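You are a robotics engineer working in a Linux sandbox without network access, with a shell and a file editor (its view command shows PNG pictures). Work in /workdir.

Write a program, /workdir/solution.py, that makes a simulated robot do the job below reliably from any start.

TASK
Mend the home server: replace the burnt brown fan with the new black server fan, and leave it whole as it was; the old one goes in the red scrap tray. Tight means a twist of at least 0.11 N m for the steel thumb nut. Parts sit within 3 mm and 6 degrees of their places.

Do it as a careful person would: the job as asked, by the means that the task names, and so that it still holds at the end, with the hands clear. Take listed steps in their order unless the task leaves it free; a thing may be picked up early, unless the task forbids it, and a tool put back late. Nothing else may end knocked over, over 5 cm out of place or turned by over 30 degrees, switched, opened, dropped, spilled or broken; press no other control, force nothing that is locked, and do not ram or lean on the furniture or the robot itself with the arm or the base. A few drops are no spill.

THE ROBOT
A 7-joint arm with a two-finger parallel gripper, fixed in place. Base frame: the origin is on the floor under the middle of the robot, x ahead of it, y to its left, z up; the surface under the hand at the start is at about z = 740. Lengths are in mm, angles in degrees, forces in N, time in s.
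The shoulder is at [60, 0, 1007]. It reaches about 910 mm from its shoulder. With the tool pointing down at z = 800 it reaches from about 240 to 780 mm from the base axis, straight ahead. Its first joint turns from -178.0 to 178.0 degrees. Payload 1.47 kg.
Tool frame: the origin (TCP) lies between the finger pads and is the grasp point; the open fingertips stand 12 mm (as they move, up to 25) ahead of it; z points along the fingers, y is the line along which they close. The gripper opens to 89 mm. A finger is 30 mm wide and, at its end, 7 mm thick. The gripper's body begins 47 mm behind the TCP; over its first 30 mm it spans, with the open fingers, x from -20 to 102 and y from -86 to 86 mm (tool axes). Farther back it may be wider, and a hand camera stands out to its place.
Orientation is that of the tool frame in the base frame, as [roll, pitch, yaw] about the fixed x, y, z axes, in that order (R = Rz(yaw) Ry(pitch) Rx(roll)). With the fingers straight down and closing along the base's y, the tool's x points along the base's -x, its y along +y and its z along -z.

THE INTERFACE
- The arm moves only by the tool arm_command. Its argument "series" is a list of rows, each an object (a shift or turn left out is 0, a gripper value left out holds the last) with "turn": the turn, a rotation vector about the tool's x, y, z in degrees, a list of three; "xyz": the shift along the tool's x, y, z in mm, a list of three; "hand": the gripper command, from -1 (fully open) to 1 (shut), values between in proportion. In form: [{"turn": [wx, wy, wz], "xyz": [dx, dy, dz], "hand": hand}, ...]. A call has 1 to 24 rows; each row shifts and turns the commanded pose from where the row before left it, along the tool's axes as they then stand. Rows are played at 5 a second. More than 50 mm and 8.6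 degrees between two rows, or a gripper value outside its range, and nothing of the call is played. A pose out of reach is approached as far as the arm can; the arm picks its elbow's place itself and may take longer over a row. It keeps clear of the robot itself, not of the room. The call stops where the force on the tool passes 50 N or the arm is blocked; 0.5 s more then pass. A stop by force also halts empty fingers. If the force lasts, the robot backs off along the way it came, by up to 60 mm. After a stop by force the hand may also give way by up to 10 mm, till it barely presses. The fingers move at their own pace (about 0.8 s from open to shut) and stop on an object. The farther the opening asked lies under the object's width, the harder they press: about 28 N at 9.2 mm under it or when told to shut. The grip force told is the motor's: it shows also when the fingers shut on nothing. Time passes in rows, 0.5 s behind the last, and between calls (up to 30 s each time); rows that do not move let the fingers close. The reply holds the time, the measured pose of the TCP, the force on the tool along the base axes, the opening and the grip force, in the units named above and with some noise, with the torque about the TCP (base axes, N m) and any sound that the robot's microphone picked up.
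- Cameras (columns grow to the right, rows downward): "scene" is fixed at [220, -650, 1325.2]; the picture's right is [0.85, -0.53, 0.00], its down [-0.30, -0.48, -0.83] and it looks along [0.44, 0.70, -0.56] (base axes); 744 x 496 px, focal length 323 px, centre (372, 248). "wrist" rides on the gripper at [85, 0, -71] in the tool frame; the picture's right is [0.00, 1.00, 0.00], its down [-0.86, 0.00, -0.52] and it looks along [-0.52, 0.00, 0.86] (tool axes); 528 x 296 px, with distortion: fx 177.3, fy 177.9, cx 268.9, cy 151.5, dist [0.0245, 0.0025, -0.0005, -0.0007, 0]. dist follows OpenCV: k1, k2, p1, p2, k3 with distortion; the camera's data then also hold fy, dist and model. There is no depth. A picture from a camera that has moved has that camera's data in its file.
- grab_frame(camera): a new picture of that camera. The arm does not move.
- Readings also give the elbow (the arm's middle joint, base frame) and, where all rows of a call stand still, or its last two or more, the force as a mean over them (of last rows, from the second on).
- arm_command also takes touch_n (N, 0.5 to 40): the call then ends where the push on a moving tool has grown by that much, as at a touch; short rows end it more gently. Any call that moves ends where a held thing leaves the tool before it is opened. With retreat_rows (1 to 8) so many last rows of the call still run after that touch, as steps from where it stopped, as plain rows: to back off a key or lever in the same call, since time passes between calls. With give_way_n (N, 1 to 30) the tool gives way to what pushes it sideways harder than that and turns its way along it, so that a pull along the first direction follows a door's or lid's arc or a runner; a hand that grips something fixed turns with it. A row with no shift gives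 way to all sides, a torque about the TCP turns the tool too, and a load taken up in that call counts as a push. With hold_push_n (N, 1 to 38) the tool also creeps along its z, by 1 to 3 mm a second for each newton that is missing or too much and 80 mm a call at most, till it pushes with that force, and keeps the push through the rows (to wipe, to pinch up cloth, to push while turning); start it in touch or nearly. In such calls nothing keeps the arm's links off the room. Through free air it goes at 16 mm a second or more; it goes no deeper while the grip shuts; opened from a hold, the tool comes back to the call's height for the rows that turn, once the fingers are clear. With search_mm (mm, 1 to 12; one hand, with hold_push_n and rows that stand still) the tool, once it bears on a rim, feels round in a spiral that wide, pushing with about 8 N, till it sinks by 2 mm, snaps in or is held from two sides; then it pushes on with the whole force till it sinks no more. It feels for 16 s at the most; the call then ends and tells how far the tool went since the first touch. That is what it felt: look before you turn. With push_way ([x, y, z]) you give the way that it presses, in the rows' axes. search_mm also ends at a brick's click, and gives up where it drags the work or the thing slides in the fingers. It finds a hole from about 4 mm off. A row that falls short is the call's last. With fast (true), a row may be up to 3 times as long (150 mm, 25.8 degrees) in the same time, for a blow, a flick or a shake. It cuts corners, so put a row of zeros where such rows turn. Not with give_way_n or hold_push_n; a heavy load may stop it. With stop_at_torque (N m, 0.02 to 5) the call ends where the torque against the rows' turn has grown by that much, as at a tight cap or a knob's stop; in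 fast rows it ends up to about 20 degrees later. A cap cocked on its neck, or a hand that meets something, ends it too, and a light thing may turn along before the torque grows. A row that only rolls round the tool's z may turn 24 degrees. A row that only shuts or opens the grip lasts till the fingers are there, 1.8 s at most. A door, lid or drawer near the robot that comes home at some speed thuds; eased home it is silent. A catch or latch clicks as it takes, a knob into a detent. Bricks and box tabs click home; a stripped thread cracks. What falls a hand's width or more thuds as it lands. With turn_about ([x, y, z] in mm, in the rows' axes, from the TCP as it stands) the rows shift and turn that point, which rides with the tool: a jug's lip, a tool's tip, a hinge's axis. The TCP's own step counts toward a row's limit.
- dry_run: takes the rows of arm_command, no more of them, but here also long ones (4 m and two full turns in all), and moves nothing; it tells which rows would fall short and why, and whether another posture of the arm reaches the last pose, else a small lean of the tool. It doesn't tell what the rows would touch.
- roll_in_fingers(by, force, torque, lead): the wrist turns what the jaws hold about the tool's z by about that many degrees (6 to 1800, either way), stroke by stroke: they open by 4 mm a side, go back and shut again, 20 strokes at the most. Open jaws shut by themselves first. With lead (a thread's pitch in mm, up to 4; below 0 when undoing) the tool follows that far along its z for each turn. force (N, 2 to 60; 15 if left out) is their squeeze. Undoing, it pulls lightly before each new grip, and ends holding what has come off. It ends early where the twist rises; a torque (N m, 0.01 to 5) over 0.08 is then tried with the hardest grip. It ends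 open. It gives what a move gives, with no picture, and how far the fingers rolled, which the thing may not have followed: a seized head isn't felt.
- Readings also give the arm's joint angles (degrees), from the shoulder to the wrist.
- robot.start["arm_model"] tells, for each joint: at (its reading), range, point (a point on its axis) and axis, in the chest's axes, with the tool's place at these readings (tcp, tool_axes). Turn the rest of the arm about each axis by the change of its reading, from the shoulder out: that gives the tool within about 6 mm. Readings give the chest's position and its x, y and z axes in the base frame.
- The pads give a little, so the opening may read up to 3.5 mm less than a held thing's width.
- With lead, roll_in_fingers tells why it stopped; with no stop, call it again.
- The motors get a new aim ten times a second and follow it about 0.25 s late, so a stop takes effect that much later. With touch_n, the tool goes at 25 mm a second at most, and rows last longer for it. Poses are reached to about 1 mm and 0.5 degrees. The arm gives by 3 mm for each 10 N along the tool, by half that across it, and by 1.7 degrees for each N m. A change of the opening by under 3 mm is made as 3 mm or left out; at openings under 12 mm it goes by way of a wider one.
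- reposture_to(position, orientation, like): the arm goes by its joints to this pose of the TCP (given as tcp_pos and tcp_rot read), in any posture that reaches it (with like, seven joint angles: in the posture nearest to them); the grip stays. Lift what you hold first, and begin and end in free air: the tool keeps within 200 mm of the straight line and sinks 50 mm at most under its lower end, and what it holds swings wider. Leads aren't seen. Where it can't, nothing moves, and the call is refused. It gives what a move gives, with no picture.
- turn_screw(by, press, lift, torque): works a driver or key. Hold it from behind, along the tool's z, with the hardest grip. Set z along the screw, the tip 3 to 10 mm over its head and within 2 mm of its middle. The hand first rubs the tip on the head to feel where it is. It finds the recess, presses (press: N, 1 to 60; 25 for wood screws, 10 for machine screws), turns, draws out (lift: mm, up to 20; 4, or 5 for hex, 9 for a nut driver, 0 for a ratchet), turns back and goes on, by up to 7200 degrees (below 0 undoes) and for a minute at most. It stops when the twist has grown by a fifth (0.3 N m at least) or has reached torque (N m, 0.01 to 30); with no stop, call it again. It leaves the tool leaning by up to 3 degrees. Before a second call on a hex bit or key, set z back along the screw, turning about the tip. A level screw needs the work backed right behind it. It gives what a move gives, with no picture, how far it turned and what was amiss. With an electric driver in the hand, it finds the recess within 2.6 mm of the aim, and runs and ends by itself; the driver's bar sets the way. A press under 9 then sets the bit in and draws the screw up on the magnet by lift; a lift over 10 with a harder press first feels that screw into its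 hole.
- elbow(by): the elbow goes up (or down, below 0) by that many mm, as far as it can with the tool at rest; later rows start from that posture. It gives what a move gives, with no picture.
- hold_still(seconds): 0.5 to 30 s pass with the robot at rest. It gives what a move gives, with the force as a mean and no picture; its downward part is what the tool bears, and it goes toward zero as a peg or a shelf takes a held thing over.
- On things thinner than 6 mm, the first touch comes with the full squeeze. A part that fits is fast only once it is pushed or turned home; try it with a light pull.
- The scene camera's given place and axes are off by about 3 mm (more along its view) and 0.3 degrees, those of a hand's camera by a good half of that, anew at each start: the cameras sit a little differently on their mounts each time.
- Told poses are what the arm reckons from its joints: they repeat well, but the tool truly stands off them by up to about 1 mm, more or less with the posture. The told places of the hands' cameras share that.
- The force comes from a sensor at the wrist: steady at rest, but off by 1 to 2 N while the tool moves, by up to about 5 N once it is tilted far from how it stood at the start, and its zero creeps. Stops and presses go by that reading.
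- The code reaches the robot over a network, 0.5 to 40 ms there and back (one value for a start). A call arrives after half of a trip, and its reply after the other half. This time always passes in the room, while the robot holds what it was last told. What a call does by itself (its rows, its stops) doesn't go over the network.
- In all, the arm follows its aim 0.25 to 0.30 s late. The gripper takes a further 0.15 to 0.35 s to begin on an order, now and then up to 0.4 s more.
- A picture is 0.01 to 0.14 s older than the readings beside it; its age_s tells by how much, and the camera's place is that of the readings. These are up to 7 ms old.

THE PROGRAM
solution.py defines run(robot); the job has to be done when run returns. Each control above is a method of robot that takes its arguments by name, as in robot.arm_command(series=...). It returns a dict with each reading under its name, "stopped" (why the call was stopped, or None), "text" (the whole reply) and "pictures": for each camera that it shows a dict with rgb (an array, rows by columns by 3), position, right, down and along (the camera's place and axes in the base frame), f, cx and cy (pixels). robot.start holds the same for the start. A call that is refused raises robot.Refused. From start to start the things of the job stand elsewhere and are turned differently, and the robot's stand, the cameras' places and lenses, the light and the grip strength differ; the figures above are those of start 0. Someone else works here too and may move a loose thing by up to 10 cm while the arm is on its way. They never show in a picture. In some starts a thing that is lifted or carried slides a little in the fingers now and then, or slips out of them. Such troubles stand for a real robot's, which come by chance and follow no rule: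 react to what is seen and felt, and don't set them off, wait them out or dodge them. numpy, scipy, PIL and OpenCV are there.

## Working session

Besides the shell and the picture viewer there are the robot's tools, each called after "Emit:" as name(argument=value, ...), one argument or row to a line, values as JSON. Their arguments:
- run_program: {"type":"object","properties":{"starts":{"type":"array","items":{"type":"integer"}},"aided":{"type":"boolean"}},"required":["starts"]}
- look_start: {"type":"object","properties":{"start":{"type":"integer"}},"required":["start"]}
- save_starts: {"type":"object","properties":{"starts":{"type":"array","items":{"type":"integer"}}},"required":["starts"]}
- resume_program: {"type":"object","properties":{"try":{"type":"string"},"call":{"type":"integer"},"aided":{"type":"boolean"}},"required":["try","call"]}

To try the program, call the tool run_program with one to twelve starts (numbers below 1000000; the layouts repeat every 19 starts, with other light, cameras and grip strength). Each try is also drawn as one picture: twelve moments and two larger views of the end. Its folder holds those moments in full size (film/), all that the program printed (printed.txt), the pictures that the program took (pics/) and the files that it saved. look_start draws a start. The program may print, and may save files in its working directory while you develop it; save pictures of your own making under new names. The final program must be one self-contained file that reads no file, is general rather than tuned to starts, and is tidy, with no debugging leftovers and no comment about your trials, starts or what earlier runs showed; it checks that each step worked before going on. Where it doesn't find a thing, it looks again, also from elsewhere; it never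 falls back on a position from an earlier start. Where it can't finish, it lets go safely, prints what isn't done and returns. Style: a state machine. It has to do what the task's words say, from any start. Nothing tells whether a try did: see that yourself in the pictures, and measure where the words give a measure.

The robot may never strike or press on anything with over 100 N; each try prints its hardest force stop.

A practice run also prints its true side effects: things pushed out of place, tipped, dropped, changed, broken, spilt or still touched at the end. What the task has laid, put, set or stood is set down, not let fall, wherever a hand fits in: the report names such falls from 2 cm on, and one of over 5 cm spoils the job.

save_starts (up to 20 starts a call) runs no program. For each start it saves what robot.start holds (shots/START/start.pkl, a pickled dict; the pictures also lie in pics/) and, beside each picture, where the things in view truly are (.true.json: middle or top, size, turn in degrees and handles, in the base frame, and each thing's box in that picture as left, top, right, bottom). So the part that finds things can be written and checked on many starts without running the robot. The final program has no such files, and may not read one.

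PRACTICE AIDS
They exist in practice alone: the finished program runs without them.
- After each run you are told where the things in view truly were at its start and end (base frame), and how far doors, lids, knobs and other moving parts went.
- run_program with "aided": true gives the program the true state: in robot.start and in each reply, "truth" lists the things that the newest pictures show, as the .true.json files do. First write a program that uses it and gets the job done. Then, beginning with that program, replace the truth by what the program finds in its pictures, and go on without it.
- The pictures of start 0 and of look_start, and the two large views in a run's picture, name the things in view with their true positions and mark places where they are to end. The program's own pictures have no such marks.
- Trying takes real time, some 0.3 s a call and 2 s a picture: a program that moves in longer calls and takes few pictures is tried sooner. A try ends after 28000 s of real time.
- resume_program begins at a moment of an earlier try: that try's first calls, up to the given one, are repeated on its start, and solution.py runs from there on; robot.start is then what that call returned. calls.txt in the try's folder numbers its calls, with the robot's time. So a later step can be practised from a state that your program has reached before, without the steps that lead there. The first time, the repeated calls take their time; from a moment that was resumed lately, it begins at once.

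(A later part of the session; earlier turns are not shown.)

```bash
cd /workdir && sed -n 1500,1790p solution.py
```

```text
        room = table.room(table.bare & (relief.height(table.xy) == 0))
        points = table.xy[::3, ::3].reshape(-1, 2)
        points = points[table.read(room, points) > 25]
        radius = np.linalg.norm(points - self.arm.shoulder[:2], axis=1)
        bearing = np.degrees(np.arctan2(*(points - self.arm.shoulder[:2]).T[::-1]))
        run_out = 140 if self.part.kind is NUT else 80
        risk = (5 * shortfall(table.read(table.headroom, points), 140) + 2 * shortfall(780 - radius, run_out)
                + 3 * shortfall(table.read(table.inland, points), run_out))
        length = np.linspace(-0.5, 0.5, 9)[:, None] * self.part.kind.size[0]
        turns, costs = range(-180, 180, 15), []
        for turn in turns:
            ends = points[:, None] + length * towards(near.facing + turn + skew)
            clearance = np.minimum(table.read(room, ends).min(axis=1), table.read(room, points) - 10)
            twist = np.abs(wrap(near.facing + turn - bearing))
            cost = (risk + np.linalg.norm(points - near.point, axis=1) + abs(turn) + 8 * shortfall(110, twist)
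                    + 12 * shortfall(clearance, 42 + 20 * roomy))
            if roomy:
                cost += 3 * shortfall(50, np.abs(radius - 530))
                cost += 5 * shortfall(20, np.abs(twist - (0 if near.tilt else 85)))
            costs.append(np.where((clearance > 15) & (radius > 380) & (radius < 700), cost, np.inf))
        hand = hand_outline(width + 20)
        low = self.z(2 - (hand @ near.axes[2]).min())
        for choice in np.argsort(costs, axis=None)[:3000]:
            turn, index = divmod(choice, len(points))
            pose = replace(near, point=points[index], z=low, facing=near.facing + turns[turn])
            if np.isinf(costs[turn][index]):
                break
            if (relief.clearance(pose.position + hand @ pose.axes.T) > 0 and self.works_at(pose)
                    and self.arm.reaches(pose.at_height(self.z(SURVEY)))):
                return pose
        return None

    def clear_parking(self):
        """Hovers over a parking place and makes sure that it is still bare; returns its pose."""
        part, near = self.part, replace(self.arm.pose, lean=0, tilt=0)
        for _ in range(4):
            pose = self.parking(near, self.arm.opening, part.skew)
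            if pose is None:
                raise Hopeless('There is no room on the table for the %s.' % part.name)
            view = self.look(pose.at_height(max(self.z(TRAVEL), self.arm.pose.z)))
            half = (max(part.kind.size[0] / 2 + 10, 28), 30)
            plan = Plan(view, Frame(pose.point, pose.facing + part.skew), self.table_z, half, 2.0)
            taken = opened(plan.seen & ~self.table.shows_bare(plan), 5) > 0
            if not taken.any():
                break
            self.table.bare &= Frame(plan.xy[taken].mean(axis=0)).gap(self.table.xy, (0, 0)) > 45
        return pose

    def park(self):
        """Stands the held part on the table."""
        self.set_down(self.clear_parking().at_height(self.z(self.part.hold)))
        self.let_go('table')
        return self.choose

    def grasp_for(self, part):
        """The best upright pose that takes a part from the table ready for fitting, or None."""
        frame, kind, relief = part.frame, part.kind, self.relief()
        if kind is NUT:
            facings = [self.arm.bearing(frame.origin) + twist for twist in (100, 70, 35, 0, -35, -70, -100)]
        else:
            facings = [frame.yaw, frame.yaw + 180]
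            facings.sort(key=lambda facing: abs(self.arm.twist(frame.origin, facing)) > 100)
        for pose in (Pose(frame.origin, self.z(kind.hold), facing) for facing in facings):
            if (abs(self.arm.twist(pose.point, pose.facing)) < 150 and self.arm.reaches(pose.at_height(self.z(TRAVEL)))
                    and min(relief.clearance(pose.hand(kind.opening + more)) for more in (0, 8)) > 1):
                return pose
        return None

    def fetch(self):
        """Takes a part from the table, looking again till it lies where the hand is."""
        part = self.part
        for _ in range(6):
            grasp = self.grasp_for(part)
            pose = grasp or self.lookout(part.frame.origin, TRAVEL)
            close = distance(self.arm.position, pose.point) < 15
            height = grasp.z + 45 if grasp and close else self.z(TRAVEL)
            view = self.look(pose.at_height(height), 60 if part.kind is FAN else 44)
            found = self.spot(view, part.frame, 20) or self.spot(view, part.frame, 110)
            if found is None:
                part.place = 'lost'
                return self.search_nearby
            steady = distance(found.origin, part.frame.origin) < 3 and abs(wrap(found.yaw - part.frame.yaw)) < 4
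            part.frame = found
            if close and steady:
                break
        else:
            raise Failed('the %s does not hold still' % part.name)
        grasp = self.grasp_for(part)
        if grasp is None:
            part.body = Body(at(found.origin, self.z(part.kind.height / 2)),
                             Rotation.from_euler('z', found.yaw, degrees=True).as_matrix())
            return self.shift
        self.lower_round(grasp, part.kind.opening)
        self.take(part.frame.yaw - grasp.facing, tries_left=2)
        self.arm.move(grasp.at_height(self.z(TRAVEL)), step=20)
        return self.choose

    # ------------------------------------------------------------ parts that have gone astray

    def search_nearby(self):
        """Looks for the part on the table round the place where it was last."""
        part = self.part
        if case_gap(self.server, part.frame.origin) == 0:
            return self.search_server
        if part.kind is FAN:
            view = self.look(self.lookout(part.frame.origin, LOOK), FULL_OPENING)
            if self.found_standing([view], part.frame, 20) or self.found_standing([view], part.frame, 120):
                return self.choose
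        state = self.examine(part.frame.origin)
        if state is None and part is self.old_fan and self.fan_in_tray():
            part.place = 'tray'
            return self.choose
        return state or self.search_server

    def search_server(self):
        """Looks for the part in its own place, and then all over the server."""
        part = self.part
        u = part.slot if part.kind is NUT else 0
        self.travel(self.station(u), FULL_OPENING)
        if self.in_place(self.locate(u), LOOSE_NUT_RISE):
            part.place = 'server'
            return self.choose
        plans = self.survey_server()
        foreign = list(map(changed, plans, self.surveys[part.kind])) if part in (*self.nuts, self.new_fan) else None
        places = self.server.moved(0, CASE_OFFSET).point(*np.mgrid[-160:161:4, -132:133:4]).reshape(-1, 2)
        if not self.found_lying(plans, foreign, places, range(9, 76, 6)):
            return self.search_table
        if case_gap(self.server, part.frame.origin) > 0:
            return self.examine(part.frame.origin) or self.shift
        return self.shift

    def in_place(self, view, rise=0.0):
        """Whether the view shows a nut on its stud, risen by so much, or a fan the right way round in its socket."""
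        part = self.part
        place, z = self.server.moved(part.slot, 0, self.air), self.z(part.kind.seat + part.kind.mark)
        if part.kind is NUT:
            return find_nut(view, place.origin, z + rise, 7) is not None
        seen = find_fan(view, place, z, 8, 10) if part.kind is FAN else None
        return seen is not None and distance(seen.origin, place.origin) < 2.5

    def search_table(self):
        """Looks over the whole table, from other places each time."""
        self.map_table((12, 22, 34)[self.visits[self.search_table, self.part] % 3])
        return self.search_map

    def search_map(self):
        """Looks closely at whatever on the map of the table might be the part."""
        part, relief = self.part, self.relief()
        places = self.table.patches(self.paint, part.kind.height + 5)
        places = [point for point in places if relief.height(point) <= TRAY_FLOOR]
        if part.kind is FAN and any(self.found_standing(self.table.views, Frame(point), 50) for point in places[:8]):
            return self.choose
        for point in places[:4]:
            state = self.examine(point)
            if state:
                return state
        raise Failed('the %s is not to be seen within reach' % part.name)

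    def examine(self, point, centred=False):
        """Views a place on the table from all round; returns the next state if the part lies near it."""
        part, table, relief = self.part, self.table, self.relief()
        places = point + np.mgrid[-112:113:4, -112:113:4].reshape(2, -1).T
        open_table = table.top & (table.headroom > 35)
        places = places[table.read(open_table, places) & (case_gap(self.server, places) > 0)]
        if len(places) == 0:
            return None
        views = self.survey(Frame(point, self.arm.bearing(point) - 90), TRAVEL)
        plans = [Plan(view, Frame(point), self.table_z, 180 + part.kind.size[0] / 2, 1.0) for view in views]
        for plan in plans:
            plan.seen &= table.read(table.inland, plan.xy) > 6
        foreign = None
        if part in (*self.nuts, self.new_fan):
            foreign = [~table.shows_bare(plan) & (relief.veil(plan) < self.z(8)) & (case_gap(self.server, plan.xy) > 2)
                       for plan in plans]
        if not self.found_lying(plans, foreign, places, range(7, 30, 5)):
            return None
        if not centred and distance(part.body.centre, point) > 45:
            return self.examine(part.frame.origin, centred=True)
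        upright = part.kind is FAN or self.slant(part.body.axes) < 40
        return self.choose if upright and self.found_standing(views, part.frame, 12) else self.shift

    def found_standing(self, views, guess, within):
        for view in views:
            frame = self.spot(view, guess, within)
            if frame:
                self.part.frame, self.part.place = frame, 'table'
                return True
        return False

    def found_lying(self, plans, foreign, places, heights):
        """Fits the part to what has its colour and, where masks of that are given, does not belong there."""
        part, relief = self.part, self.relief()
        paints = [self.paint(plan.rgb) for plan in plans]
        sights = list(map(Sight, plans, paints, foreign or paints, map(relief.veil, plans)))
        body = find_body(sights, part.kind.skin, places, [self.z(height) for height in heights])
        if body is None:
            return False
        level = relief.height(body.centre)
        floor = self.z(level) if level <= TRAY_FLOOR else None
        if part.kind is NUT:
            body = nut_at_rest(sights, NUT.skin, body, floor)
        elif part.kind is FAN and floor:
            body = fan_at_rest(FAN.skin, body, floor)
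        elif part.kind is BAR and body.axes[:2, 0] @ part.frame.axes[0] < 0:
            body.axes = body.axes * (-1, -1, 1)
        if part is self.new_fan:
            body = arrow_up(sights, body)
        if body is None or not any(self.grips(body)):
            return False
        part.body, part.frame = body, Frame(body.centre, heading(body.axes[:, 0]))
        return True

    def grips(self, body):
        """The ways in which the hand can take the part as it lies."""
        relief, skin = self.relief(), self.part.kind.skin
        points, normals = body.points(skin), skin.normals @ body.axes.T
        level_axis = body.axes[:, np.argmin(np.abs(body.axes[2]) - (0.3, 0, 0))]
        for facing in heading(level_axis) + np.arange(0, 360, 10):
            closing, twist = at(towards(facing + 90), 0), abs(self.arm.twist(body.centre, facing))
            across = (points - body.centre) @ closing
            between = np.abs(across) < 33
            square, width = normals @ closing * between, np.ptp(across[between])
            if square.max() < 0.7 or not between.all() and abs(closing @ body.axes[:, 0]) < 0.97:
                continue
            middle = body.centre + closing * (across[between].min() + width / 2)
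            faces = [points[side * square > square.max() - 0.01] for side in (-1, 1)]
            gripped, beyond = points[between], points[~between & (np.abs(across) < 55)]
            squared = Rotation.align_vectors(closing, normals[square.argmax()])[0].as_matrix() @ body.axes
            for lean, slack in product(LEANS, (16, 8)):
                pose = Pose(middle[:2], middle[2] + FINGER_TIP / 2, facing, lean)
                if not self.works_at(pose):
                    continue
                tcps, costs = place_pads(pose.at_height(middle[2]), width, slack, gripped, faces, beyond, relief)
                tried = sum(distance(miss.point, pose.point) < 35 and miss.lean == lean
                            and abs(wrap(miss.facing - facing, 180)) < 15 for miss in self.part.misses)
                costs += np.degrees(np.arccos(min(square.max(), 1))) + 0.2 * width - 1.5 * slack
                costs += 0.05 * twist + 0.15 * abs(lean) + 40 * tried
                if len(tcps):
                    yield from self.ways_to_lay(pose, tcps, costs, width, slack, Body(body.centre, squared))

    def works_at(self, pose):
        return all(self.arm.reaches(each) and self.arm.at_ease(each) for each in (pose, pose.at_height(self.z(TRAVEL))))

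    def ways_to_lay(self, pose, tcps, costs, width, slack, body):
        """For each slant of the hand, the grip that leaves the part most upright and lets it sink least."""
        goals = [replace(pose, lean=lean) for lean in LEANS]
        if self.part.kind is BAR and self.slant(body.axes) > 135:
            goals += [replace(pose, lean=0, tilt=tilt) for tilt in TILTS]
        points, hand = body.points(self.part.kind.skin), hand_outline(width)
        skew = heading(body.axes[:, 0] @ pose.axes * (1, -1, 1))
        for goal in goals:
            turn = goal.axes @ pose.axes.T
            sink = np.min(points @ turn[2]) - tcps @ turn[2] - np.min(hand @ goal.axes[2])
            totals = costs + 5 * np.maximum(sink, 0) + self.slant(turn @ body.axes) ** 2 / 50 + 0.15 * abs(goal.lean)
            tcp = tcps[totals.argmin()]
            yield Grip(totals.min(), replace(pose, point=tcp[:2], z=tcp[2]), width, width + slack, skew, goal)

    def slant(self, axes):
        """How far from upright the part is with its axes like these."""
        rises = np.clip(axes[2], -1, 1)
        if self.part.kind is BAR:
            return np.degrees(np.arccos(rises[2]) + 3 * np.arcsin(abs(rises[0])))
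        return 0.0 if self.part is self.old_fan else np.degrees(np.arccos(rises[2]))

    def plan_shift(self):
        """The best grip for which there is a place to lay the part down, and the pose at that place."""
        grips = sorted(self.grips(self.part.body), key=lambda grip: grip.cost)
        if not grips:
            raise Failed('the hand cannot get at the %s' % self.part.name)
        crowded = set()
        for grip in grips:
            slant = grip.goal.lean, grip.goal.tilt
            goal = None if slant in crowded else self.parking(grip.goal, grip.width, grip.skew, roomy=True)
            if goal:
                return grip, goal
            crowded.add(slant)
        raise Hopeless('There is no room on the table for the %s.' % self.part.name)

    def shift(self):
        """Takes the part as it lies and lays it on open table, turned as far towards upright as the wrist allows."""
        part = self.part
        part.place = 'lost'
        grip, goal = self.plan_shift()
        part.misses.append(grip.pose)
        self.lower_round(grip.pose, grip.opening, above=part.kind.height + 10)
        self.arm.set_fingers(0)
        if not 9 < self.arm.opening < grip.opening - 4:
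            raise Failed('the fingers did not close on the %s' % part.name)
        held = (part.body.points(part.kind.skin) - grip.pose.position) @ grip.pose.axes
        held = np.vstack([held, hand_outline(self.arm.opening)])
        upright, taken, laid = (-(held @ axes[2]).min() for axes in (pointing_down(0), grip.pose.axes, goal.axes))
```

```bash
cd /workdir && sed -n 1790,2035p solution.py; grep -nE "truth|open\(|pickle|imwrite|TODO|debug|trial" solution.py
```

```text
        upright, taken, laid = (-(held @ axes[2]).min() for axes in (pointing_down(0), grip.pose.axes, goal.axes))
        self.now_holds(upright, skew=grip.skew)
        self.pull_out('lost')
        part.misses.clear()
        carry = self.z(max(TRAVEL, 80 + max(upright, taken, laid)))
        self.arm.move(grip.pose.at_height(carry), step=20)
        if part is self.old_fan:
            return self.scrap_fan
        self.travel(goal.at_height(carry))
        self.set_down(goal.at_height(self.z(laid)), above=40)
        self.let_go('lost', slack=16 if part.kind is BAR else 10)
        return self.choose

    # ------------------------------------------------------------ taking the server apart

    def at_stroke_start(self, nut, rise, way):
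        """Puts the open fingers round a nut on its stud, turned for a stroke (`way` 1 tightens, -1 undoes)."""
        self.travel(self.station(nut.slot), 60)
        view = self.locate(nut.slot)
        point = self.server.point(nut.slot)
        if not self.in_place(view, rise):
            nut.place, nut.frame = 'server' if nut.tight else 'lost', Frame(point)
            raise Failed('the %s is not on its stud' % nut.name)
        self.lower_round(Pose(point, self.z(NUT.seat + NUT.hold + rise), self.arm.bearing(point) + way * STROKE / 2),
                         NUT.opening)

    def wind_back(self, way):
        self.arm.set_fingers(30)
        pose = self.arm.pose
        self.arm.roll(self.arm.twist(pose.point, pose.facing) - way * STROKE / 2)

    def undo_nut(self):
        """Turns a nut off, stroke by stroke, till a light pull shows that it is free."""
        nut = self.part
        self.at_stroke_start(nut, 0, -1)
        for stroke in range(20):
            if not self.arm.grip(NUT_WIDTH):
                raise Failed('the fingers did not close on the %s' % nut.name)
            nut.tight = False
            self.arm.roll(-STROKE, -lead_of(stroke))
            if stroke >= 9 and self.comes_free():
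                self.now_holds(NUT.hold)
                self.arm.move(self.arm.pose.at_height(self.z(TRAVEL)), step=15)
                return self.park
            self.wind_back(-1)
        raise Failed('the %s does not come off' % nut.name)

    def comes_free(self):
        pose, rest = self.arm.pose, self.arm.weight()
        self.arm.move(pose.at_height(pose.z + 1.5))
        if self.arm.weight() - rest < 1.5 and not self.arm.feel(pose.z + 14, 4):
            return True
        self.arm.move(pose)
        return False

    def lift_bar(self):
        self.travel(self.station(0), 60)
        self.locate(0)
        self.lower_round(self.station(0, BAR.seat + BAR.hold), BAR.opening)
        self.take(180)
        self.pull_out('server')
        self.arm.move(self.station(0), step=15)
        return self.park

    def pull_fan(self):
        """Tells the burnt fan by its colour and the airflow by the other fans' arrows, then pulls the fan."""
        fan, top = self.old_fan, self.z(FAN_SEAT + FAN_HEIGHT)
        self.travel(self.station(0), 60)
        view = self.locate(0)
        tops = [Plan(view, self.server.moved(u), top, (16, 11), 1.0).rgb for u in FAN_SLOTS]
        warmth = [float(np.mean(rgb[..., 0] - rgb[..., 2])) for rgb in tops]
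        if max(warmth) - np.median(warmth) < 8:
            raise Failed('no fan looks burnt')
        fan.slot = self.new_fan.slot = FAN_SLOTS[int(np.argmax(warmth))]
        arrows = [find_fan(view, self.server.moved(u), top, 6) for u in FAN_SLOTS if u != fan.slot]
        arrows = [frame for frame in arrows if frame]
        if not arrows:
            raise Failed('the arrows on the sound fans are not to be seen')
        self.air = 180.0 * (abs(wrap(arrows[0].yaw - self.server.yaw)) > 90)
        self.lower_round(self.station(fan.slot, FAN.seat + FAN.hold), FAN.opening)
        self.take(self.air - 180)
        self.pull_out('server')
        self.arm.move(self.station(fan.slot), step=15)
        return self.scrap_fan

    def seek_tray(self):
        for _ in range(2):
            for point in self.table.patches(redness, 90):
                for view in self.table.views:
                    tray = find_tray(view, Frame(point), self.z(TRAY_RIM - 8), 60)
                    if tray:
                        return tray
            self.map_table()
        raise Failed('the tray is not to be seen')

    def tray_pose(self):
        """The most upright pose that stands the held fan well inside the tray."""
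        heights = [self.z(TRAY_FLOOR + self.old_fan.hold), self.z(TRAVEL)]
        here, relief, best = self.arm.pose, self.relief(), None
        for inward in (0, 14):
            point = self.tray.origin - inward * towards(self.arm.bearing(self.tray.origin))
            for turn in (0, 90, 180, 270):
                pose = self.arm.leaning(point, heights, self.tray.yaw + turn)
                twist = self.arm.twist(point, self.tray.yaw + turn)
                if pose and abs(twist) < 140:
                    cost = (10 * abs(pose.lean) + inward + 0.1 * abs(twist - self.arm.twist(here.point, here.facing))
                            + 200 * (relief.clearance(pose.hand(FULL_OPENING - 20)) < 0))
                    if best is None or cost < best[0]:
                        best = (cost, pose)
        if best is None:
            raise Hopeless('The tray is out of reach.')
        return best[1]

    def scrap_fan(self):
        """Stands the burnt fan in the tray."""
        self.tray = self.tray or self.seek_tray()
        for _ in range(5):
            view = self.look(self.tray_pose().at_height(self.z(TRAVEL)))
            found = find_tray(view, self.tray, self.z(TRAY_RIM - 4), 120)
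            if found is None:
                self.map_table()
                self.tray = self.seek_tray()
                continue
            steady = distance(found.origin, self.tray.origin) < 12 and abs(wrap(found.yaw - self.tray.yaw, 180)) < 10
            self.tray = found
            if steady:
                break
        else:
            raise Failed('the tray does not hold still')
        pose = self.tray_pose()
        self.set_down(pose)
        early = self.arm.position[2] - pose.z
        if early > 15:
            self.old_fan.hold += early
            raise Failed('the burnt fan touched down early')
        self.let_go('tray')
        return self.check_tray

    def fan_in_tray(self):
        view = self.look(self.lookout(self.tray.origin, LOOK), FULL_OPENING)
        self.tray = find_tray(view, self.tray, self.z(TRAY_RIM - 4), 120) or self.tray
        plan = Plan(view, self.tray, self.z(TRAY_RIM), np.divide(TRAY_SIZE, 2) - 8, 1.0)
        return np.sum(opened(brownness(plan.rgb) * plan.seen > 0.5, 5)) > 250

    def check_tray(self):
        if not self.fan_in_tray():
            self.part, self.old_fan.place = self.old_fan, 'lost'
            raise Failed('the burnt fan is not in the tray')
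        return self.choose

    # ------------------------------------------------------------ putting it together

    def insert(self, part, turn, rim, rest, force):
        """Lowers the held part into place; `rim` and `rest` are its underside's heights at first contact and home."""
        view = self.locate(0 if part.kind is FAN else part.slot, turn)
        offset, hold = self.offset_in_hand(part, view), part.kind.hold
        if offset is not None and (part.kind is BAR or offset < part.offset):
            part.offset = offset
        elif offset is not None:
            camera = (view.position - self.arm.position) @ self.arm.axes
            hold += (offset - part.offset) * (hold - part.kind.mark - camera[2]) / (camera[0] - offset)
        facing, above = self.server.yaw + turn, 25 if offset is None else 12
        pose = Pose(self.server.point(part.slot) - part.offset * towards(facing), self.z(rim + hold + above), facing)
        self.arm.move(pose.at_height(self.z(TRAVEL)), pose, step=15)
        touched = self.arm.feel(self.z(rest + part.kind.hold - 7), force)
        if touched and self.arm.position[2] > self.z(rest + hold + 3):
            self.arm.feel_in(8)
        if not touched or self.arm.position[2] > self.z(rim + hold - 4):
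            raise Failed('the %s did not go in' % part.name)

    def fit_fan(self):
        fan = self.new_fan
        turn = round(self.air - fan.skew) % 360
        self.insert(fan, turn, FAN.seat + 14, FAN.seat, 5)
        self.arm.feel(self.arm.aim[2] - 6, 12)
        self.let_go('lost')
        if not self.in_place(self.locate(0, turn)):
            raise Failed('the new fan does not sit in its socket')
        fan.place = 'server'
        return self.choose

    def fit_bar(self):
        self.insert(self.bar, round(self.bar.skew) % 360, NUT_TOP, BAR.seat, 5)
        self.let_go('lost')
        if abs(self.touch_top(0, BAR.seat + HANDLE_TOP) - self.z(BAR.seat + HANDLE_TOP)) > 2:
            raise Failed('the bar does not sit on its studs')
        self.bar.place = 'server'
        return self.choose

    def fit_nut(self):
        self.insert(self.part, 180, NUT_TOP, NUT.seat + LOOSE_NUT_RISE, 4)
        self.let_go('server')
        return self.tighten_nut

    def tighten_nut(self):
        """Runs a nut down with a light grip, tightens it with a hard one, and feels that it is home."""
        nut = self.part
        self.at_stroke_start(nut, LOOSE_NUT_RISE, 1)
        for stroke in range(20):
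            if not self.arm.grip(NUT_WIDTH, light=True):
                raise Failed('the fingers did not close on the %s' % nut.name)
            if self.arm.roll(STROKE, lead_of(stroke), stop_at_torque=SEATED_TORQUE):
                break
            self.wind_back(1)
        else:
            raise Failed('the %s does not take its thread' % nut.name)
        self.wind_back(0)
        withstood = [self.twist_to(TIGHT_TORQUE, 70), self.twist_to(FIRM_TORQUE, 47)]
        if not any(withstood) or abs(self.touch_top(nut.slot, NUT_TOP) - self.z(NUT_TOP)) > 1.5:
            raise Failed('the %s is not home yet' % nut.name)
        nut.tight = True
        return self.choose

    def twist_to(self, torque, angle):
        """Turns the nut slowly with a hard grip, by that angle at most; returns whether it withstood the torque."""
        self.arm.grip(NUT_WIDTH)
        self.arm.roll(angle, per_row=angle / 23.5, stop_at_torque=torque)
        withstood = 'torque' in str(self.arm.reading['stopped']) or self.arm.reading['wrist_torque'][2] > 0.8 * torque
        self.arm.set_fingers(NUT.opening)
        return withstood

    # ------------------------------------------------------------ the end

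    def inspect(self):
        """Looks into the tray once more and takes the hand clear."""
        self.check_tray()
        self.travel(self.high_station())
        print('Done: the new fan is in, the bar is clamped, and the burnt fan is in the tray.')

    def give_up(self):
        """Tells what is left to do, stands down whatever is held and takes the hand clear."""
        for part in self.parts:
            wanted = 'tray' if part is self.old_fan else 'server'
            if part.place != wanted:
                print('Not done: the %s is not in the %s.' % (part.name, wanted))
            elif not part.tight:
                print('Not done: the %s is not tight.' % part.name)
        for step in (self.park if self.arm.holding else self.recover, self.recover):
            try:
                step()
            except (Dropped, Failed, Hopeless, self.robot.Refused) as trouble:
                print('%s: %s' % (step.__name__, trouble))


def run(robot):
    Job(robot).run()
```

View /workdir/runs/039_start1041/film.png

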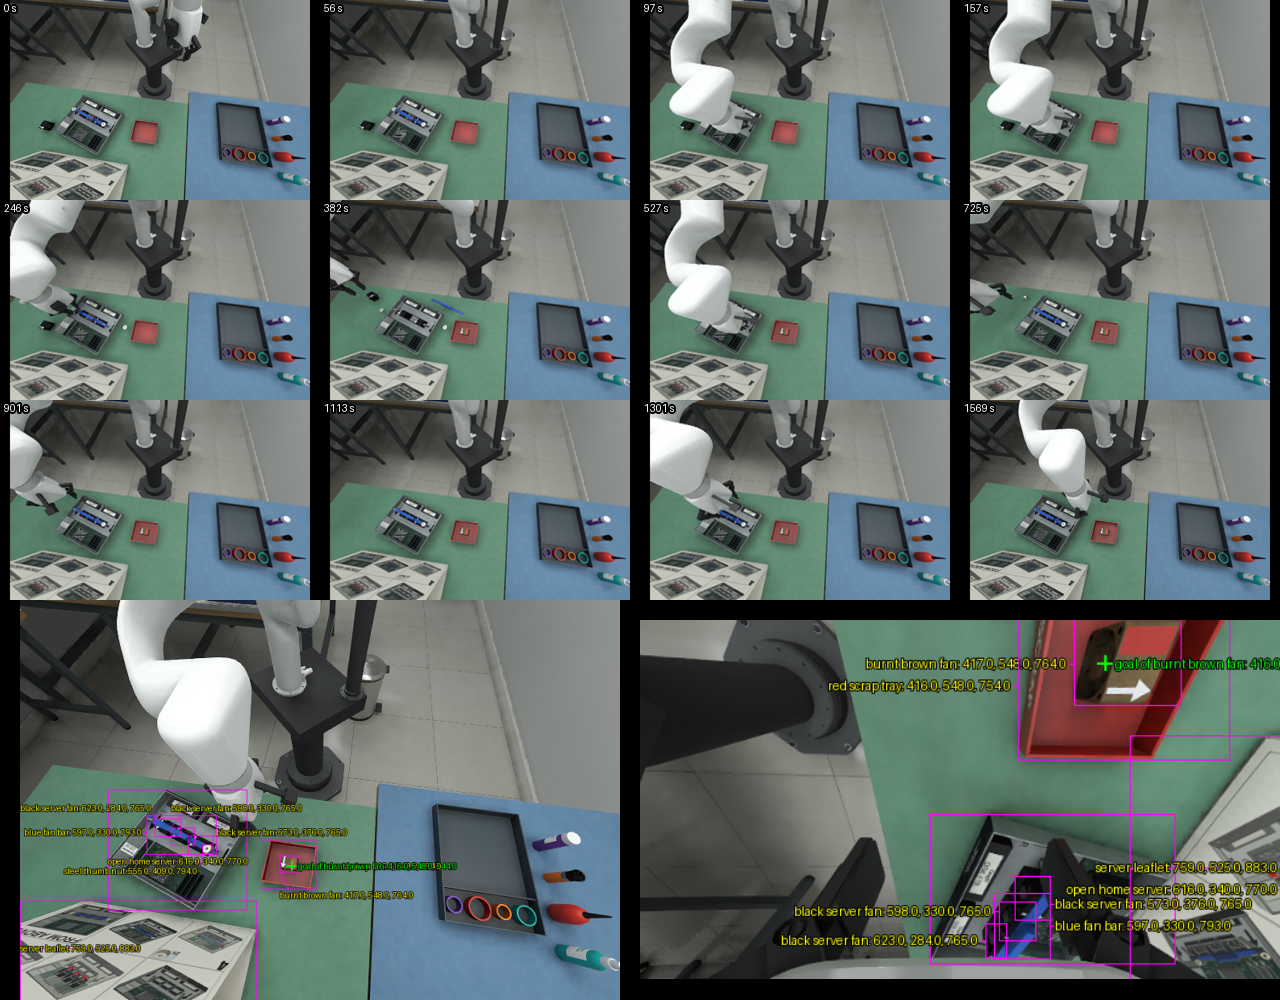

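```bash
cd /workdir && cp solution.py dev/final_v2.py && cp -r dev/src dev/src_v6 && sed -n 325,470p runs/039_start1041/calls.txt | awk '{printf "%s %s %s; ", $1,$2,substr($4,1,4)}'; echo; ls runs/039_start1041/pics | grep png | head -90 | tr '\n' ' '; sed -n 760,1006p solution.py
```

```text
325 536.8 arm_; 326 539.1 arm_; 327 540.5 arm_; 328 542.9 arm_; 329 544.8 arm_; 330 547.1 arm_; 331 548.3 arm_; 332 550.6 arm_; 333 553.3 arm_; 334 555.6 arm_; 335 557.6 arm_; 336 560.0 arm_; 337 561.7 arm_; 338 562.8 arm_; 339 564.0 arm_; 340 565.2 arm_; 341 566.5 arm_; 342 569.4 arm_; 343 570.5 arm_; 344 571.6 arm_; 345 574.0 arm_; 346 575.2 arm_; 347 576.3 arm_; 348 577.2 arm_; 349 580.3 arm_; 350 581.2 arm_; 351 584.7 arm_; 352 585.7 arm_; 353 585.7 grab; 354 586.9 arm_; 355 586.9 grab; 356 588.6 arm_; 357 590.4 arm_; 358 591.7 arm_; 359 591.7 grab; 360 593.5 arm_; 361 595.2 arm_; 362 595.2 grab; 363 596.7 arm_; 364 599.4 arm_; 365 611.7 arm_; 366 612.8 arm_; 367 614.3 arm_; 368 615.8 arm_; 369 616.5 arm_; 370 616.5 grab; 371 617.8 arm_; 372 618.5 arm_; 373 618.6 grab; 374 620.3 arm_; 375 620.3 grab; 376 621.8 arm_; 377 621.8 grab; 378 626.4 arm_; 379 628.3 arm_; 380 628.3 grab; 381 629.7 arm_; 382 629.7 grab; 383 639.4 arm_; 384 641.3 arm_; 385 642.4 arm_; 386 644.4 arm_; 387 645.9 arm_; 388 651.5 arm_; 389 653.4 arm_; 390 654.7 arm_; 391 659.8 arm_; 392 660.9 arm_; 393 665.1 arm_; 394 666.8 arm_; 395 666.8 grab; 396 668.5 arm_; 397 668.5 grab; 398 673.7 arm_; 399 673.7 grab; 400 675.4 arm_; 401 675.4 grab; 402 680.7 arm_; 403 680.7 grab; 404 682.2 arm_; 405 682.2 grab; 406 687.4 arm_; 407 687.4 grab; 408 689.6 arm_; 409 689.6 grab; 410 700.0 arm_; 411 701.8 arm_; 412 703.1 arm_; 413 705.1 arm_; 414 706.6 arm_; 415 709.0 arm_; 416 709.9 arm_; 417 711.7 arm_; 418 713.0 arm_; 419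 718.1 arm_; 420 719.3 arm_; 421 721.0 arm_; 422 723.0 arm_; 423 723.0 grab; 424 724.6 arm_; 425 724.6 grab; 426 729.8 arm_; 427 729.8 grab; 428 731.4 arm_; 429 731.4 grab; 430 739.5 arm_; 431 741.2 arm_; 432 742.6 arm_; 433 744.5 arm_; 434 746.1 arm_; 435 751.5 arm_; 436 754.2 arm_; 437 755.5 arm_; 438 760.5 arm_; 439 761.6 arm_; 440 765.0 arm_; 441 766.7 arm_; 442 766.7 grab; 443 768.4 arm_; 444 768.4 grab; 445 773.5 arm_; 446 773.6 grab; 447 775.1 arm_; 448 775.1 grab; 449 783.5 arm_; 450 785.0 arm_; 451 785.0 grab; 452 786.2 arm_; 453 786.2 grab; 454 787.7 arm_; 455 789.5 arm_; 456 790.8 arm_; 457 790.8 grab; 458 792.4 arm_; 459 793.5 arm_; 460 793.6 grab; 461 795.3 arm_; 462 795.3 grab; 463 800.5 arm_; 464 800.5 grab; 465 802.0 arm_; 466 802.0 grab; 467 807.6 arm_; 468 809.2 arm_; 469 809.9 arm_; 470 809.9 grab; 
000_scene.png 000_wrist.png 004_wrist.png 007_wrist.png 009_wrist.png 012_wrist.png 014_wrist.png 016_wrist.png 019_wrist.png 021_wrist.png 023_wrist.png 031_wrist.png 033_wrist.png 037_wrist.png 039_wrist.png 043_wrist.png 047_wrist.png 049_wrist.png 051_wrist.png 055_wrist.png 057_wrist.png 061_wrist.png 1001_wrist.png 1004_wrist.png 1006_wrist.png 1008_wrist.png 1010_wrist.png 1013_wrist.png 1015_wrist.png 1018_wrist.png 1021_wrist.png 1023_wrist.png 1025_wrist.png 1027_wrist.png 1029_wrist.png 1031_wrist.png 1033_wrist.png 1035_wrist.png 1037_wrist.png 1039_wrist.png 1042_wrist.png 1045_wrist.png 1047_wrist.png 1049_wrist.png 1051_wrist.png 1053_wrist.png 130_wrist.png 140_wrist.png 203_wrist.png 211_wrist.png 215_wrist.png 219_wrist.png 227_wrist.png 231_wrist.png 236_wrist.png 242_wrist.png 246_wrist.png 248_wrist.png 250_wrist.png 253_wrist.png 255_wrist.png 257_wrist.png 259_wrist.png 273_wrist.png 275_wrist.png 279_wrist.png 282_wrist.png 291_wrist.png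 293_wrist.png 295_wrist.png 299_wrist.png 303_wrist.png 315_wrist.png 317_wrist.png 321_wrist.png 324_wrist.png 331_wrist.png 399_wrist.png 401_wrist.png 405_wrist.png 408_wrist.png 417_wrist.png 420_wrist.png 422_wrist.png 424_wrist.png 427_wrist.png 429_wrist.png 443_wrist.png 445_wrist.png 447_wrist.png # ---------------------------------------------------------------- the arm

class Dropped(Exception):
    """The held thing has left the fingers."""


class Failed(Exception):
    """A step did not work; it may be tried again."""


class Hopeless(Exception):
    """The job cannot be finished."""


@dataclass
class Pose:
    point: np.ndarray
    z: float
    facing: float
    lean: float = 0.0
    tilt: float = 0.0

    @property
    def position(self):
        return at(self.point, self.z)

    @property
    def axes(self):
        return pointing_down(self.facing, self.lean, self.tilt)

    def at_height(self, z):
        return replace(self, z=z)

    def hand(self, opening):
        return self.position + hand_outline(opening) @ self.axes.T


class Arm:
    """Moves in the base frame, by keeping track of the commanded pose that the rows count from."""

    def __init__(self, robot):
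        self.robot = robot
        self.reading = robot.start
        self.aim, self.aim_axes = self.position, self.axes
        self.holding = False
        model = robot.start['arm_model']
        joints = np.array(model['point'], float)
        along = np.array(model['tool_axes'], float)[2]
        hand = np.array(model['tcp']) - joints[4]
        self.shoulder = np.array(robot.start['chest position']) + joints[0] @ np.array(robot.start['chest axes'])
        self.links = np.linalg.norm(joints[[3, 4]] - joints[[1, 3]], axis=1)
        self.kink = np.arccos(abs(unit(joints[4] - joints[3]) @ model['axis'][4]))
        self.hand_length = abs(hand @ along)
        self.hand_offset = np.linalg.norm(np.cross(hand, along))

    @property
    def position(self):
        return np.array(self.reading['tcp_pos'], float)

    @property
    def axes(self):
        return Rotation.from_euler('xyz', self.reading['tcp_rot'], degrees=True).as_matrix()

    @property
    def pose(self):
        """The commanded pose, rid of slight slants."""
        facing, pitch, roll = Rotation.from_matrix(self.aim_axes).as_euler('ZYX', degrees=True)
        lean, tilt = (angle if abs(angle) > 4 else 0.0 for angle in (-pitch, wrap(roll - 180)))
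        return Pose(self.aim[:2], self.aim[2], facing, lean, tilt)

    @property
    def opening(self):
        return float(self.reading['grip_width'])

    def bearing(self, point):
        return heading(np.subtract(point[:2], self.shoulder[:2]))

    def radius(self, point):
        return distance(point, self.shoulder)

    def out_at(self, bearing, radius):
        return self.shoulder[:2] + radius * towards(bearing)

    def twist(self, point, facing):
        """How far the last joint stands from its middle."""
        return wrap(facing - self.bearing(point))

    def wrist(self, position, axes, forearm=None):
        """The wrist's place from the shoulder, and the way from it to the tool's axis."""
        along = axes[:, 2]
        flange = position - self.hand_length * along - self.shoulder
        forearm = flange if forearm is None else forearm
        across = unit(forearm - (forearm @ along) * along)
        return flange - self.hand_offset * across, across

    def in_reach(self, position, axes, margin):
        return np.linalg.norm(self.wrist(position, axes)[0]) < self.links.sum() - margin

    def at_ease(self, pose):
        """Whether the wrist is bent, off its limits and away from the body, in the pose and halfway into its slant."""
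        upper, lower = self.links
        for share in (1, 0.5):
            axes, forearm = pointing_down(pose.facing, share * pose.lean, share * pose.tilt), None
            for _ in range(4):
                wrist, across = self.wrist(pose.position, axes, forearm)
                stretch = np.linalg.norm(wrist)
                dip = np.arccos(min((stretch ** 2 + lower ** 2 - upper ** 2) / (2 * stretch * lower), 1)) + self.kink
                slope = np.arcsin(wrist[2] / stretch) - dip
                forearm = at(np.cos(slope) * towards(heading(wrist)), np.sin(slope))
            bend, turn = np.degrees(np.arccos(forearm @ axes[:, 2])), heading(across @ axes)
            if bend < 20 or abs(turn) > 162 or np.hypot(*wrist[:2]) < 270 + abs(pose.lean):
                return False
        return True

    def reaches(self, pose):
        return self.in_reach(pose.position, pose.axes, 8) and self.radius(pose.point) > 300

    def drawn_in(self, pose, radius):
        """The pose, brought towards the shoulder till it is within that radius."""
        return replace(pose, point=self.out_at(self.bearing(pose.point), min(radius, self.radius(pose.point))))

    def leaning(self, point, heights, facing):
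        """The most upright pose that reaches the point at all of these heights, or None."""
        outward = np.sign(np.cos(np.radians(self.twist(point, facing))))
        for lean in (0, 5, 10, 15, 20, 25, 30, 35):
            poses = [Pose(point, z, facing, outward * lean) for z in heights]
            if all(map(self.reaches, poses)) and poses[0].lean > -16:
                return poses[0]
        return None

    def eased(self, pose):
        """The pose without a strong lean; such leans are gone into and out of on the spot."""
        if pose.lean <= STRONG_LEAN:
            return pose
        return self.leaning(pose.point, [pose.z], pose.facing) or pose

    def play(self, way, opening=None, **limits):
        """Plays one call through the given places and axes of the tool; returns whether it was stopped."""
        start, rows = self.aim, []
        for position, axes in way:
            shift = np.round((position - self.aim) @ self.aim_axes, 1)
            turn = np.round(Rotation.from_matrix(self.aim_axes.T @ axes).as_rotvec(degrees=True), 1)
            rows.append({'xyz': shift.tolist(), 'turn': turn.tolist()})
            self.aim = self.aim + self.aim_axes @ shift
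            self.aim_axes = self.aim_axes @ Rotation.from_rotvec(turn, degrees=True).as_matrix()
        if opening is not None:
            rows[0]['hand'] = float(np.clip(1 - 2 * opening / FULL_OPENING, -1, 1))
        self.reading = self.robot.arm_command(series=rows, **limits)
        stopped = bool(self.reading['stopped'])
        line = self.aim - start
        if stopped and 'touch_n' in limits and line @ line > 1:
            self.aim = start + line * np.clip((self.position - start) @ line / (line @ line), 0, 1)
        elif stopped or 'hold_push_n' in limits:
            self.aim, self.aim_axes = self.position, self.axes
        pressing = np.linalg.norm(self.reading['force']) > 2
        if np.linalg.norm(self.aim - self.position) > (5.0 if pressing else 1.8):
            self.aim = self.position
        if Rotation.from_matrix(self.aim_axes.T @ self.axes).magnitude() > np.radians(2.0 if pressing else 0.8):
            self.aim_axes = self.axes
        if self.holding and (self.opening < 7 or 'left the tool' in str(self.reading['stopped'])):
            self.holding = False
            raise Dropped
        if 'blocked' in str(self.reading['stopped']):
            raise Failed('the arm is blocked')
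        return stopped

    def way_through(self, poses, step):
        way, position, axes = [], self.aim, self.aim_axes
        for pose in poses:
            swing = (self.twist(pose.point, pose.facing) - self.twist(position, heading(axes[:, 1]) + 90)
                     + wrap(self.bearing(pose.point) - self.bearing(position)))
            swing = np.radians(swing if abs(swing) < 340 else wrap(swing)) * UP
            tilt = (Rotation.from_rotvec(-swing) * Rotation.from_matrix(pose.axes @ axes.T)).as_rotvec()
            shift = pose.position - position
            turn = np.degrees(np.linalg.norm(swing) + np.linalg.norm(tilt))
            count = int(max(np.linalg.norm(shift) / step, turn / 8.2) + 0.98)
            for share in np.arange(1, count + 1) / count:
                turned = Rotation.from_rotvec(swing * share) * Rotation.from_rotvec(tilt * share)
                way.append((position + shift * share, turned.as_matrix() @ axes))
            position, axes = pose.position, pose.axes
        return way + [(position, axes)]

    def move(self, *poses, step=35.0, opening=None):
        """Goes through free air by way of the poses."""
        for _ in range(2):
            way = self.way_through(poses, step)
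            while way:
                count = 20 if 24 < len(way) < 28 else 24
                rows, way = way[:count], way[count:]
                before = (self.aim, self.aim_axes)
                if self.play(rows, opening):
                    raise Failed('the arm was stopped on its way: %s' % self.reading['stopped'])
                if np.linalg.norm(self.reading['force']) > 10:
                    self.play([before, *rows][-2:-6:-1])
                    raise Failed('the hand met something on its way')
            if np.linalg.norm(self.position - poses[-1].position) < 1.8:
                return
            poses = poses[-1:]
        if np.linalg.norm(self.position - poses[-1].position) > 4:
            raise Failed('a pose is out of reach')

    def feel(self, z, force, step=1.5):
        """Goes straight down or up to a height; returns whether a touch of that force came first."""
        heights = np.linspace(self.aim[2], z, int(abs(z - self.aim[2]) / step) + 2)[1:]
        way = [(at(self.aim, height), self.aim_axes) for height in heights]
        return any(self.play(way[first:first + 24], touch_n=force) for first in range(0, len(way), 24))

    def feel_in(self, force):
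        """Searches round the place of a touch till the held part sinks in."""
        self.play([(self.aim, self.aim_axes)] * 4, hold_push_n=force, search_mm=4)

    def roll(self, angle, sink=0.0, per_row=23.5, **limits):
        """Turns about the tool's axis, clockwise from above; returns whether a limit stopped it."""
        count = int(abs(angle) / per_row) + 1
        return self.play([(self.aim + sink * share * self.aim_axes[:, 2],
                           self.aim_axes @ Rotation.from_euler('z', angle * share, degrees=True).as_matrix())
                          for share in np.arange(1, count + 1) / count], **limits)

    def weight(self):
        """The downward pull on the tool at rest."""
        self.reading = self.robot.hold_still(seconds=0.5)
        return -float(self.reading['force'][2])

    def set_fingers(self, opening):
        self.holding = False
        self.play([(self.aim, self.aim_axes)], opening)

    def grip(self, width, light=False):
        """Shuts on a thing of this width; returns whether that is what the fingers met."""
        self.set_fingers(width - 6 if light else 0)
        return width - 4 < self.opening < width + 2

    def contorted(self):
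        """Whether the wrist has flipped or wound over, or the upper arm stays turned far when the elbow is lifted."""
        if abs(self.reading['joint angles'][2]) > 35:
            self.reading = self.robot.elbow(by=100)
        _, _, upper_arm, _, forearm, wrist, hand = self.reading['joint angles']
        wound = abs(self.twist(self.aim, self.pose.facing) + hand) > 180
        return wound or abs(upper_arm) > 70 or abs(forearm) > 90 or wrist < 0

    def unwind(self, pose):
        """Goes by the joints to a pose high in free air, in the plain posture with the elbow up."""
        like = [self.bearing(pose.point), 0, 0, 90, 0, 90, -self.twist(pose.point, pose.facing)]
        orientation = Rotation.from_matrix(pose.axes).as_euler('xyz', degrees=True).tolist()
        self.reading = self.robot.reposture_to(position=pose.position.tolist(), orientation=orientation, like=like)
        self.aim, self.aim_axes = pose.position, pose.axes
```

```bash
cd /workdir && cat > /tmp/m.py <<'E'
import sys,glob,os,cv2,numpy as np
d=sys.argv[1]; lo,hi=int(sys.argv[2]),int(sys.argv[3]); out=sys.argv[4]
g=[int(l.split()[0]) for l in open(d+'/calls.txt') if 'grab' in l]
p=sorted([f for f in glob.glob(d+'/pics/*_wrist.png')],key=lambda f:int(os.path.basename(f).split('_')[0]))[1:]
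print(len(g),len(p))
ims=[]
for c,f in zip(g,p):
    if lo<=c<=hi:
        i=cv2.imread(f); cv2.putText(i,str(c),(5,20),0,0.7,(0,255,255),2); ims.append(i); print(c,os.path.basename(f),end='; ')
while len(ims)%3: ims.append(ims[0]*0)
cv2.imwrite(out,np.vstack([np.hstack(ims[k:k+3]) for k in range(0,len(ims),3)]))
E
python /tmp/m.py runs/039_start1041 350 400 /tmp/a.png; python /tmp/m.py runs/039_start1041 440 472 /tmp/b.png
```

```text
320 320
353 399_wrist.png; 355 401_wrist.png; 359 405_wrist.png; 362 408_wrist.png; 370 417_wrist.png; 373 420_wrist.png; 375 422_wrist.png; 377 424_wrist.png; 380 427_wrist.png; 382 429_wrist.png; 395 443_wrist.png; 397 445_wrist.png; 399 447_wrist.png; 320 320
442 493_wrist.png; 444 495_wrist.png; 446 497_wrist.png; 448 499_wrist.png; 451 502_wrist.png; 453 504_wrist.png; 457 508_wrist.png; 460 511_wrist.png; 462 513_wrist.png; 464 515_wrist.png; 466 517_wrist.png; 470 522_wrist.png; 472 524_wrist.png; 
```

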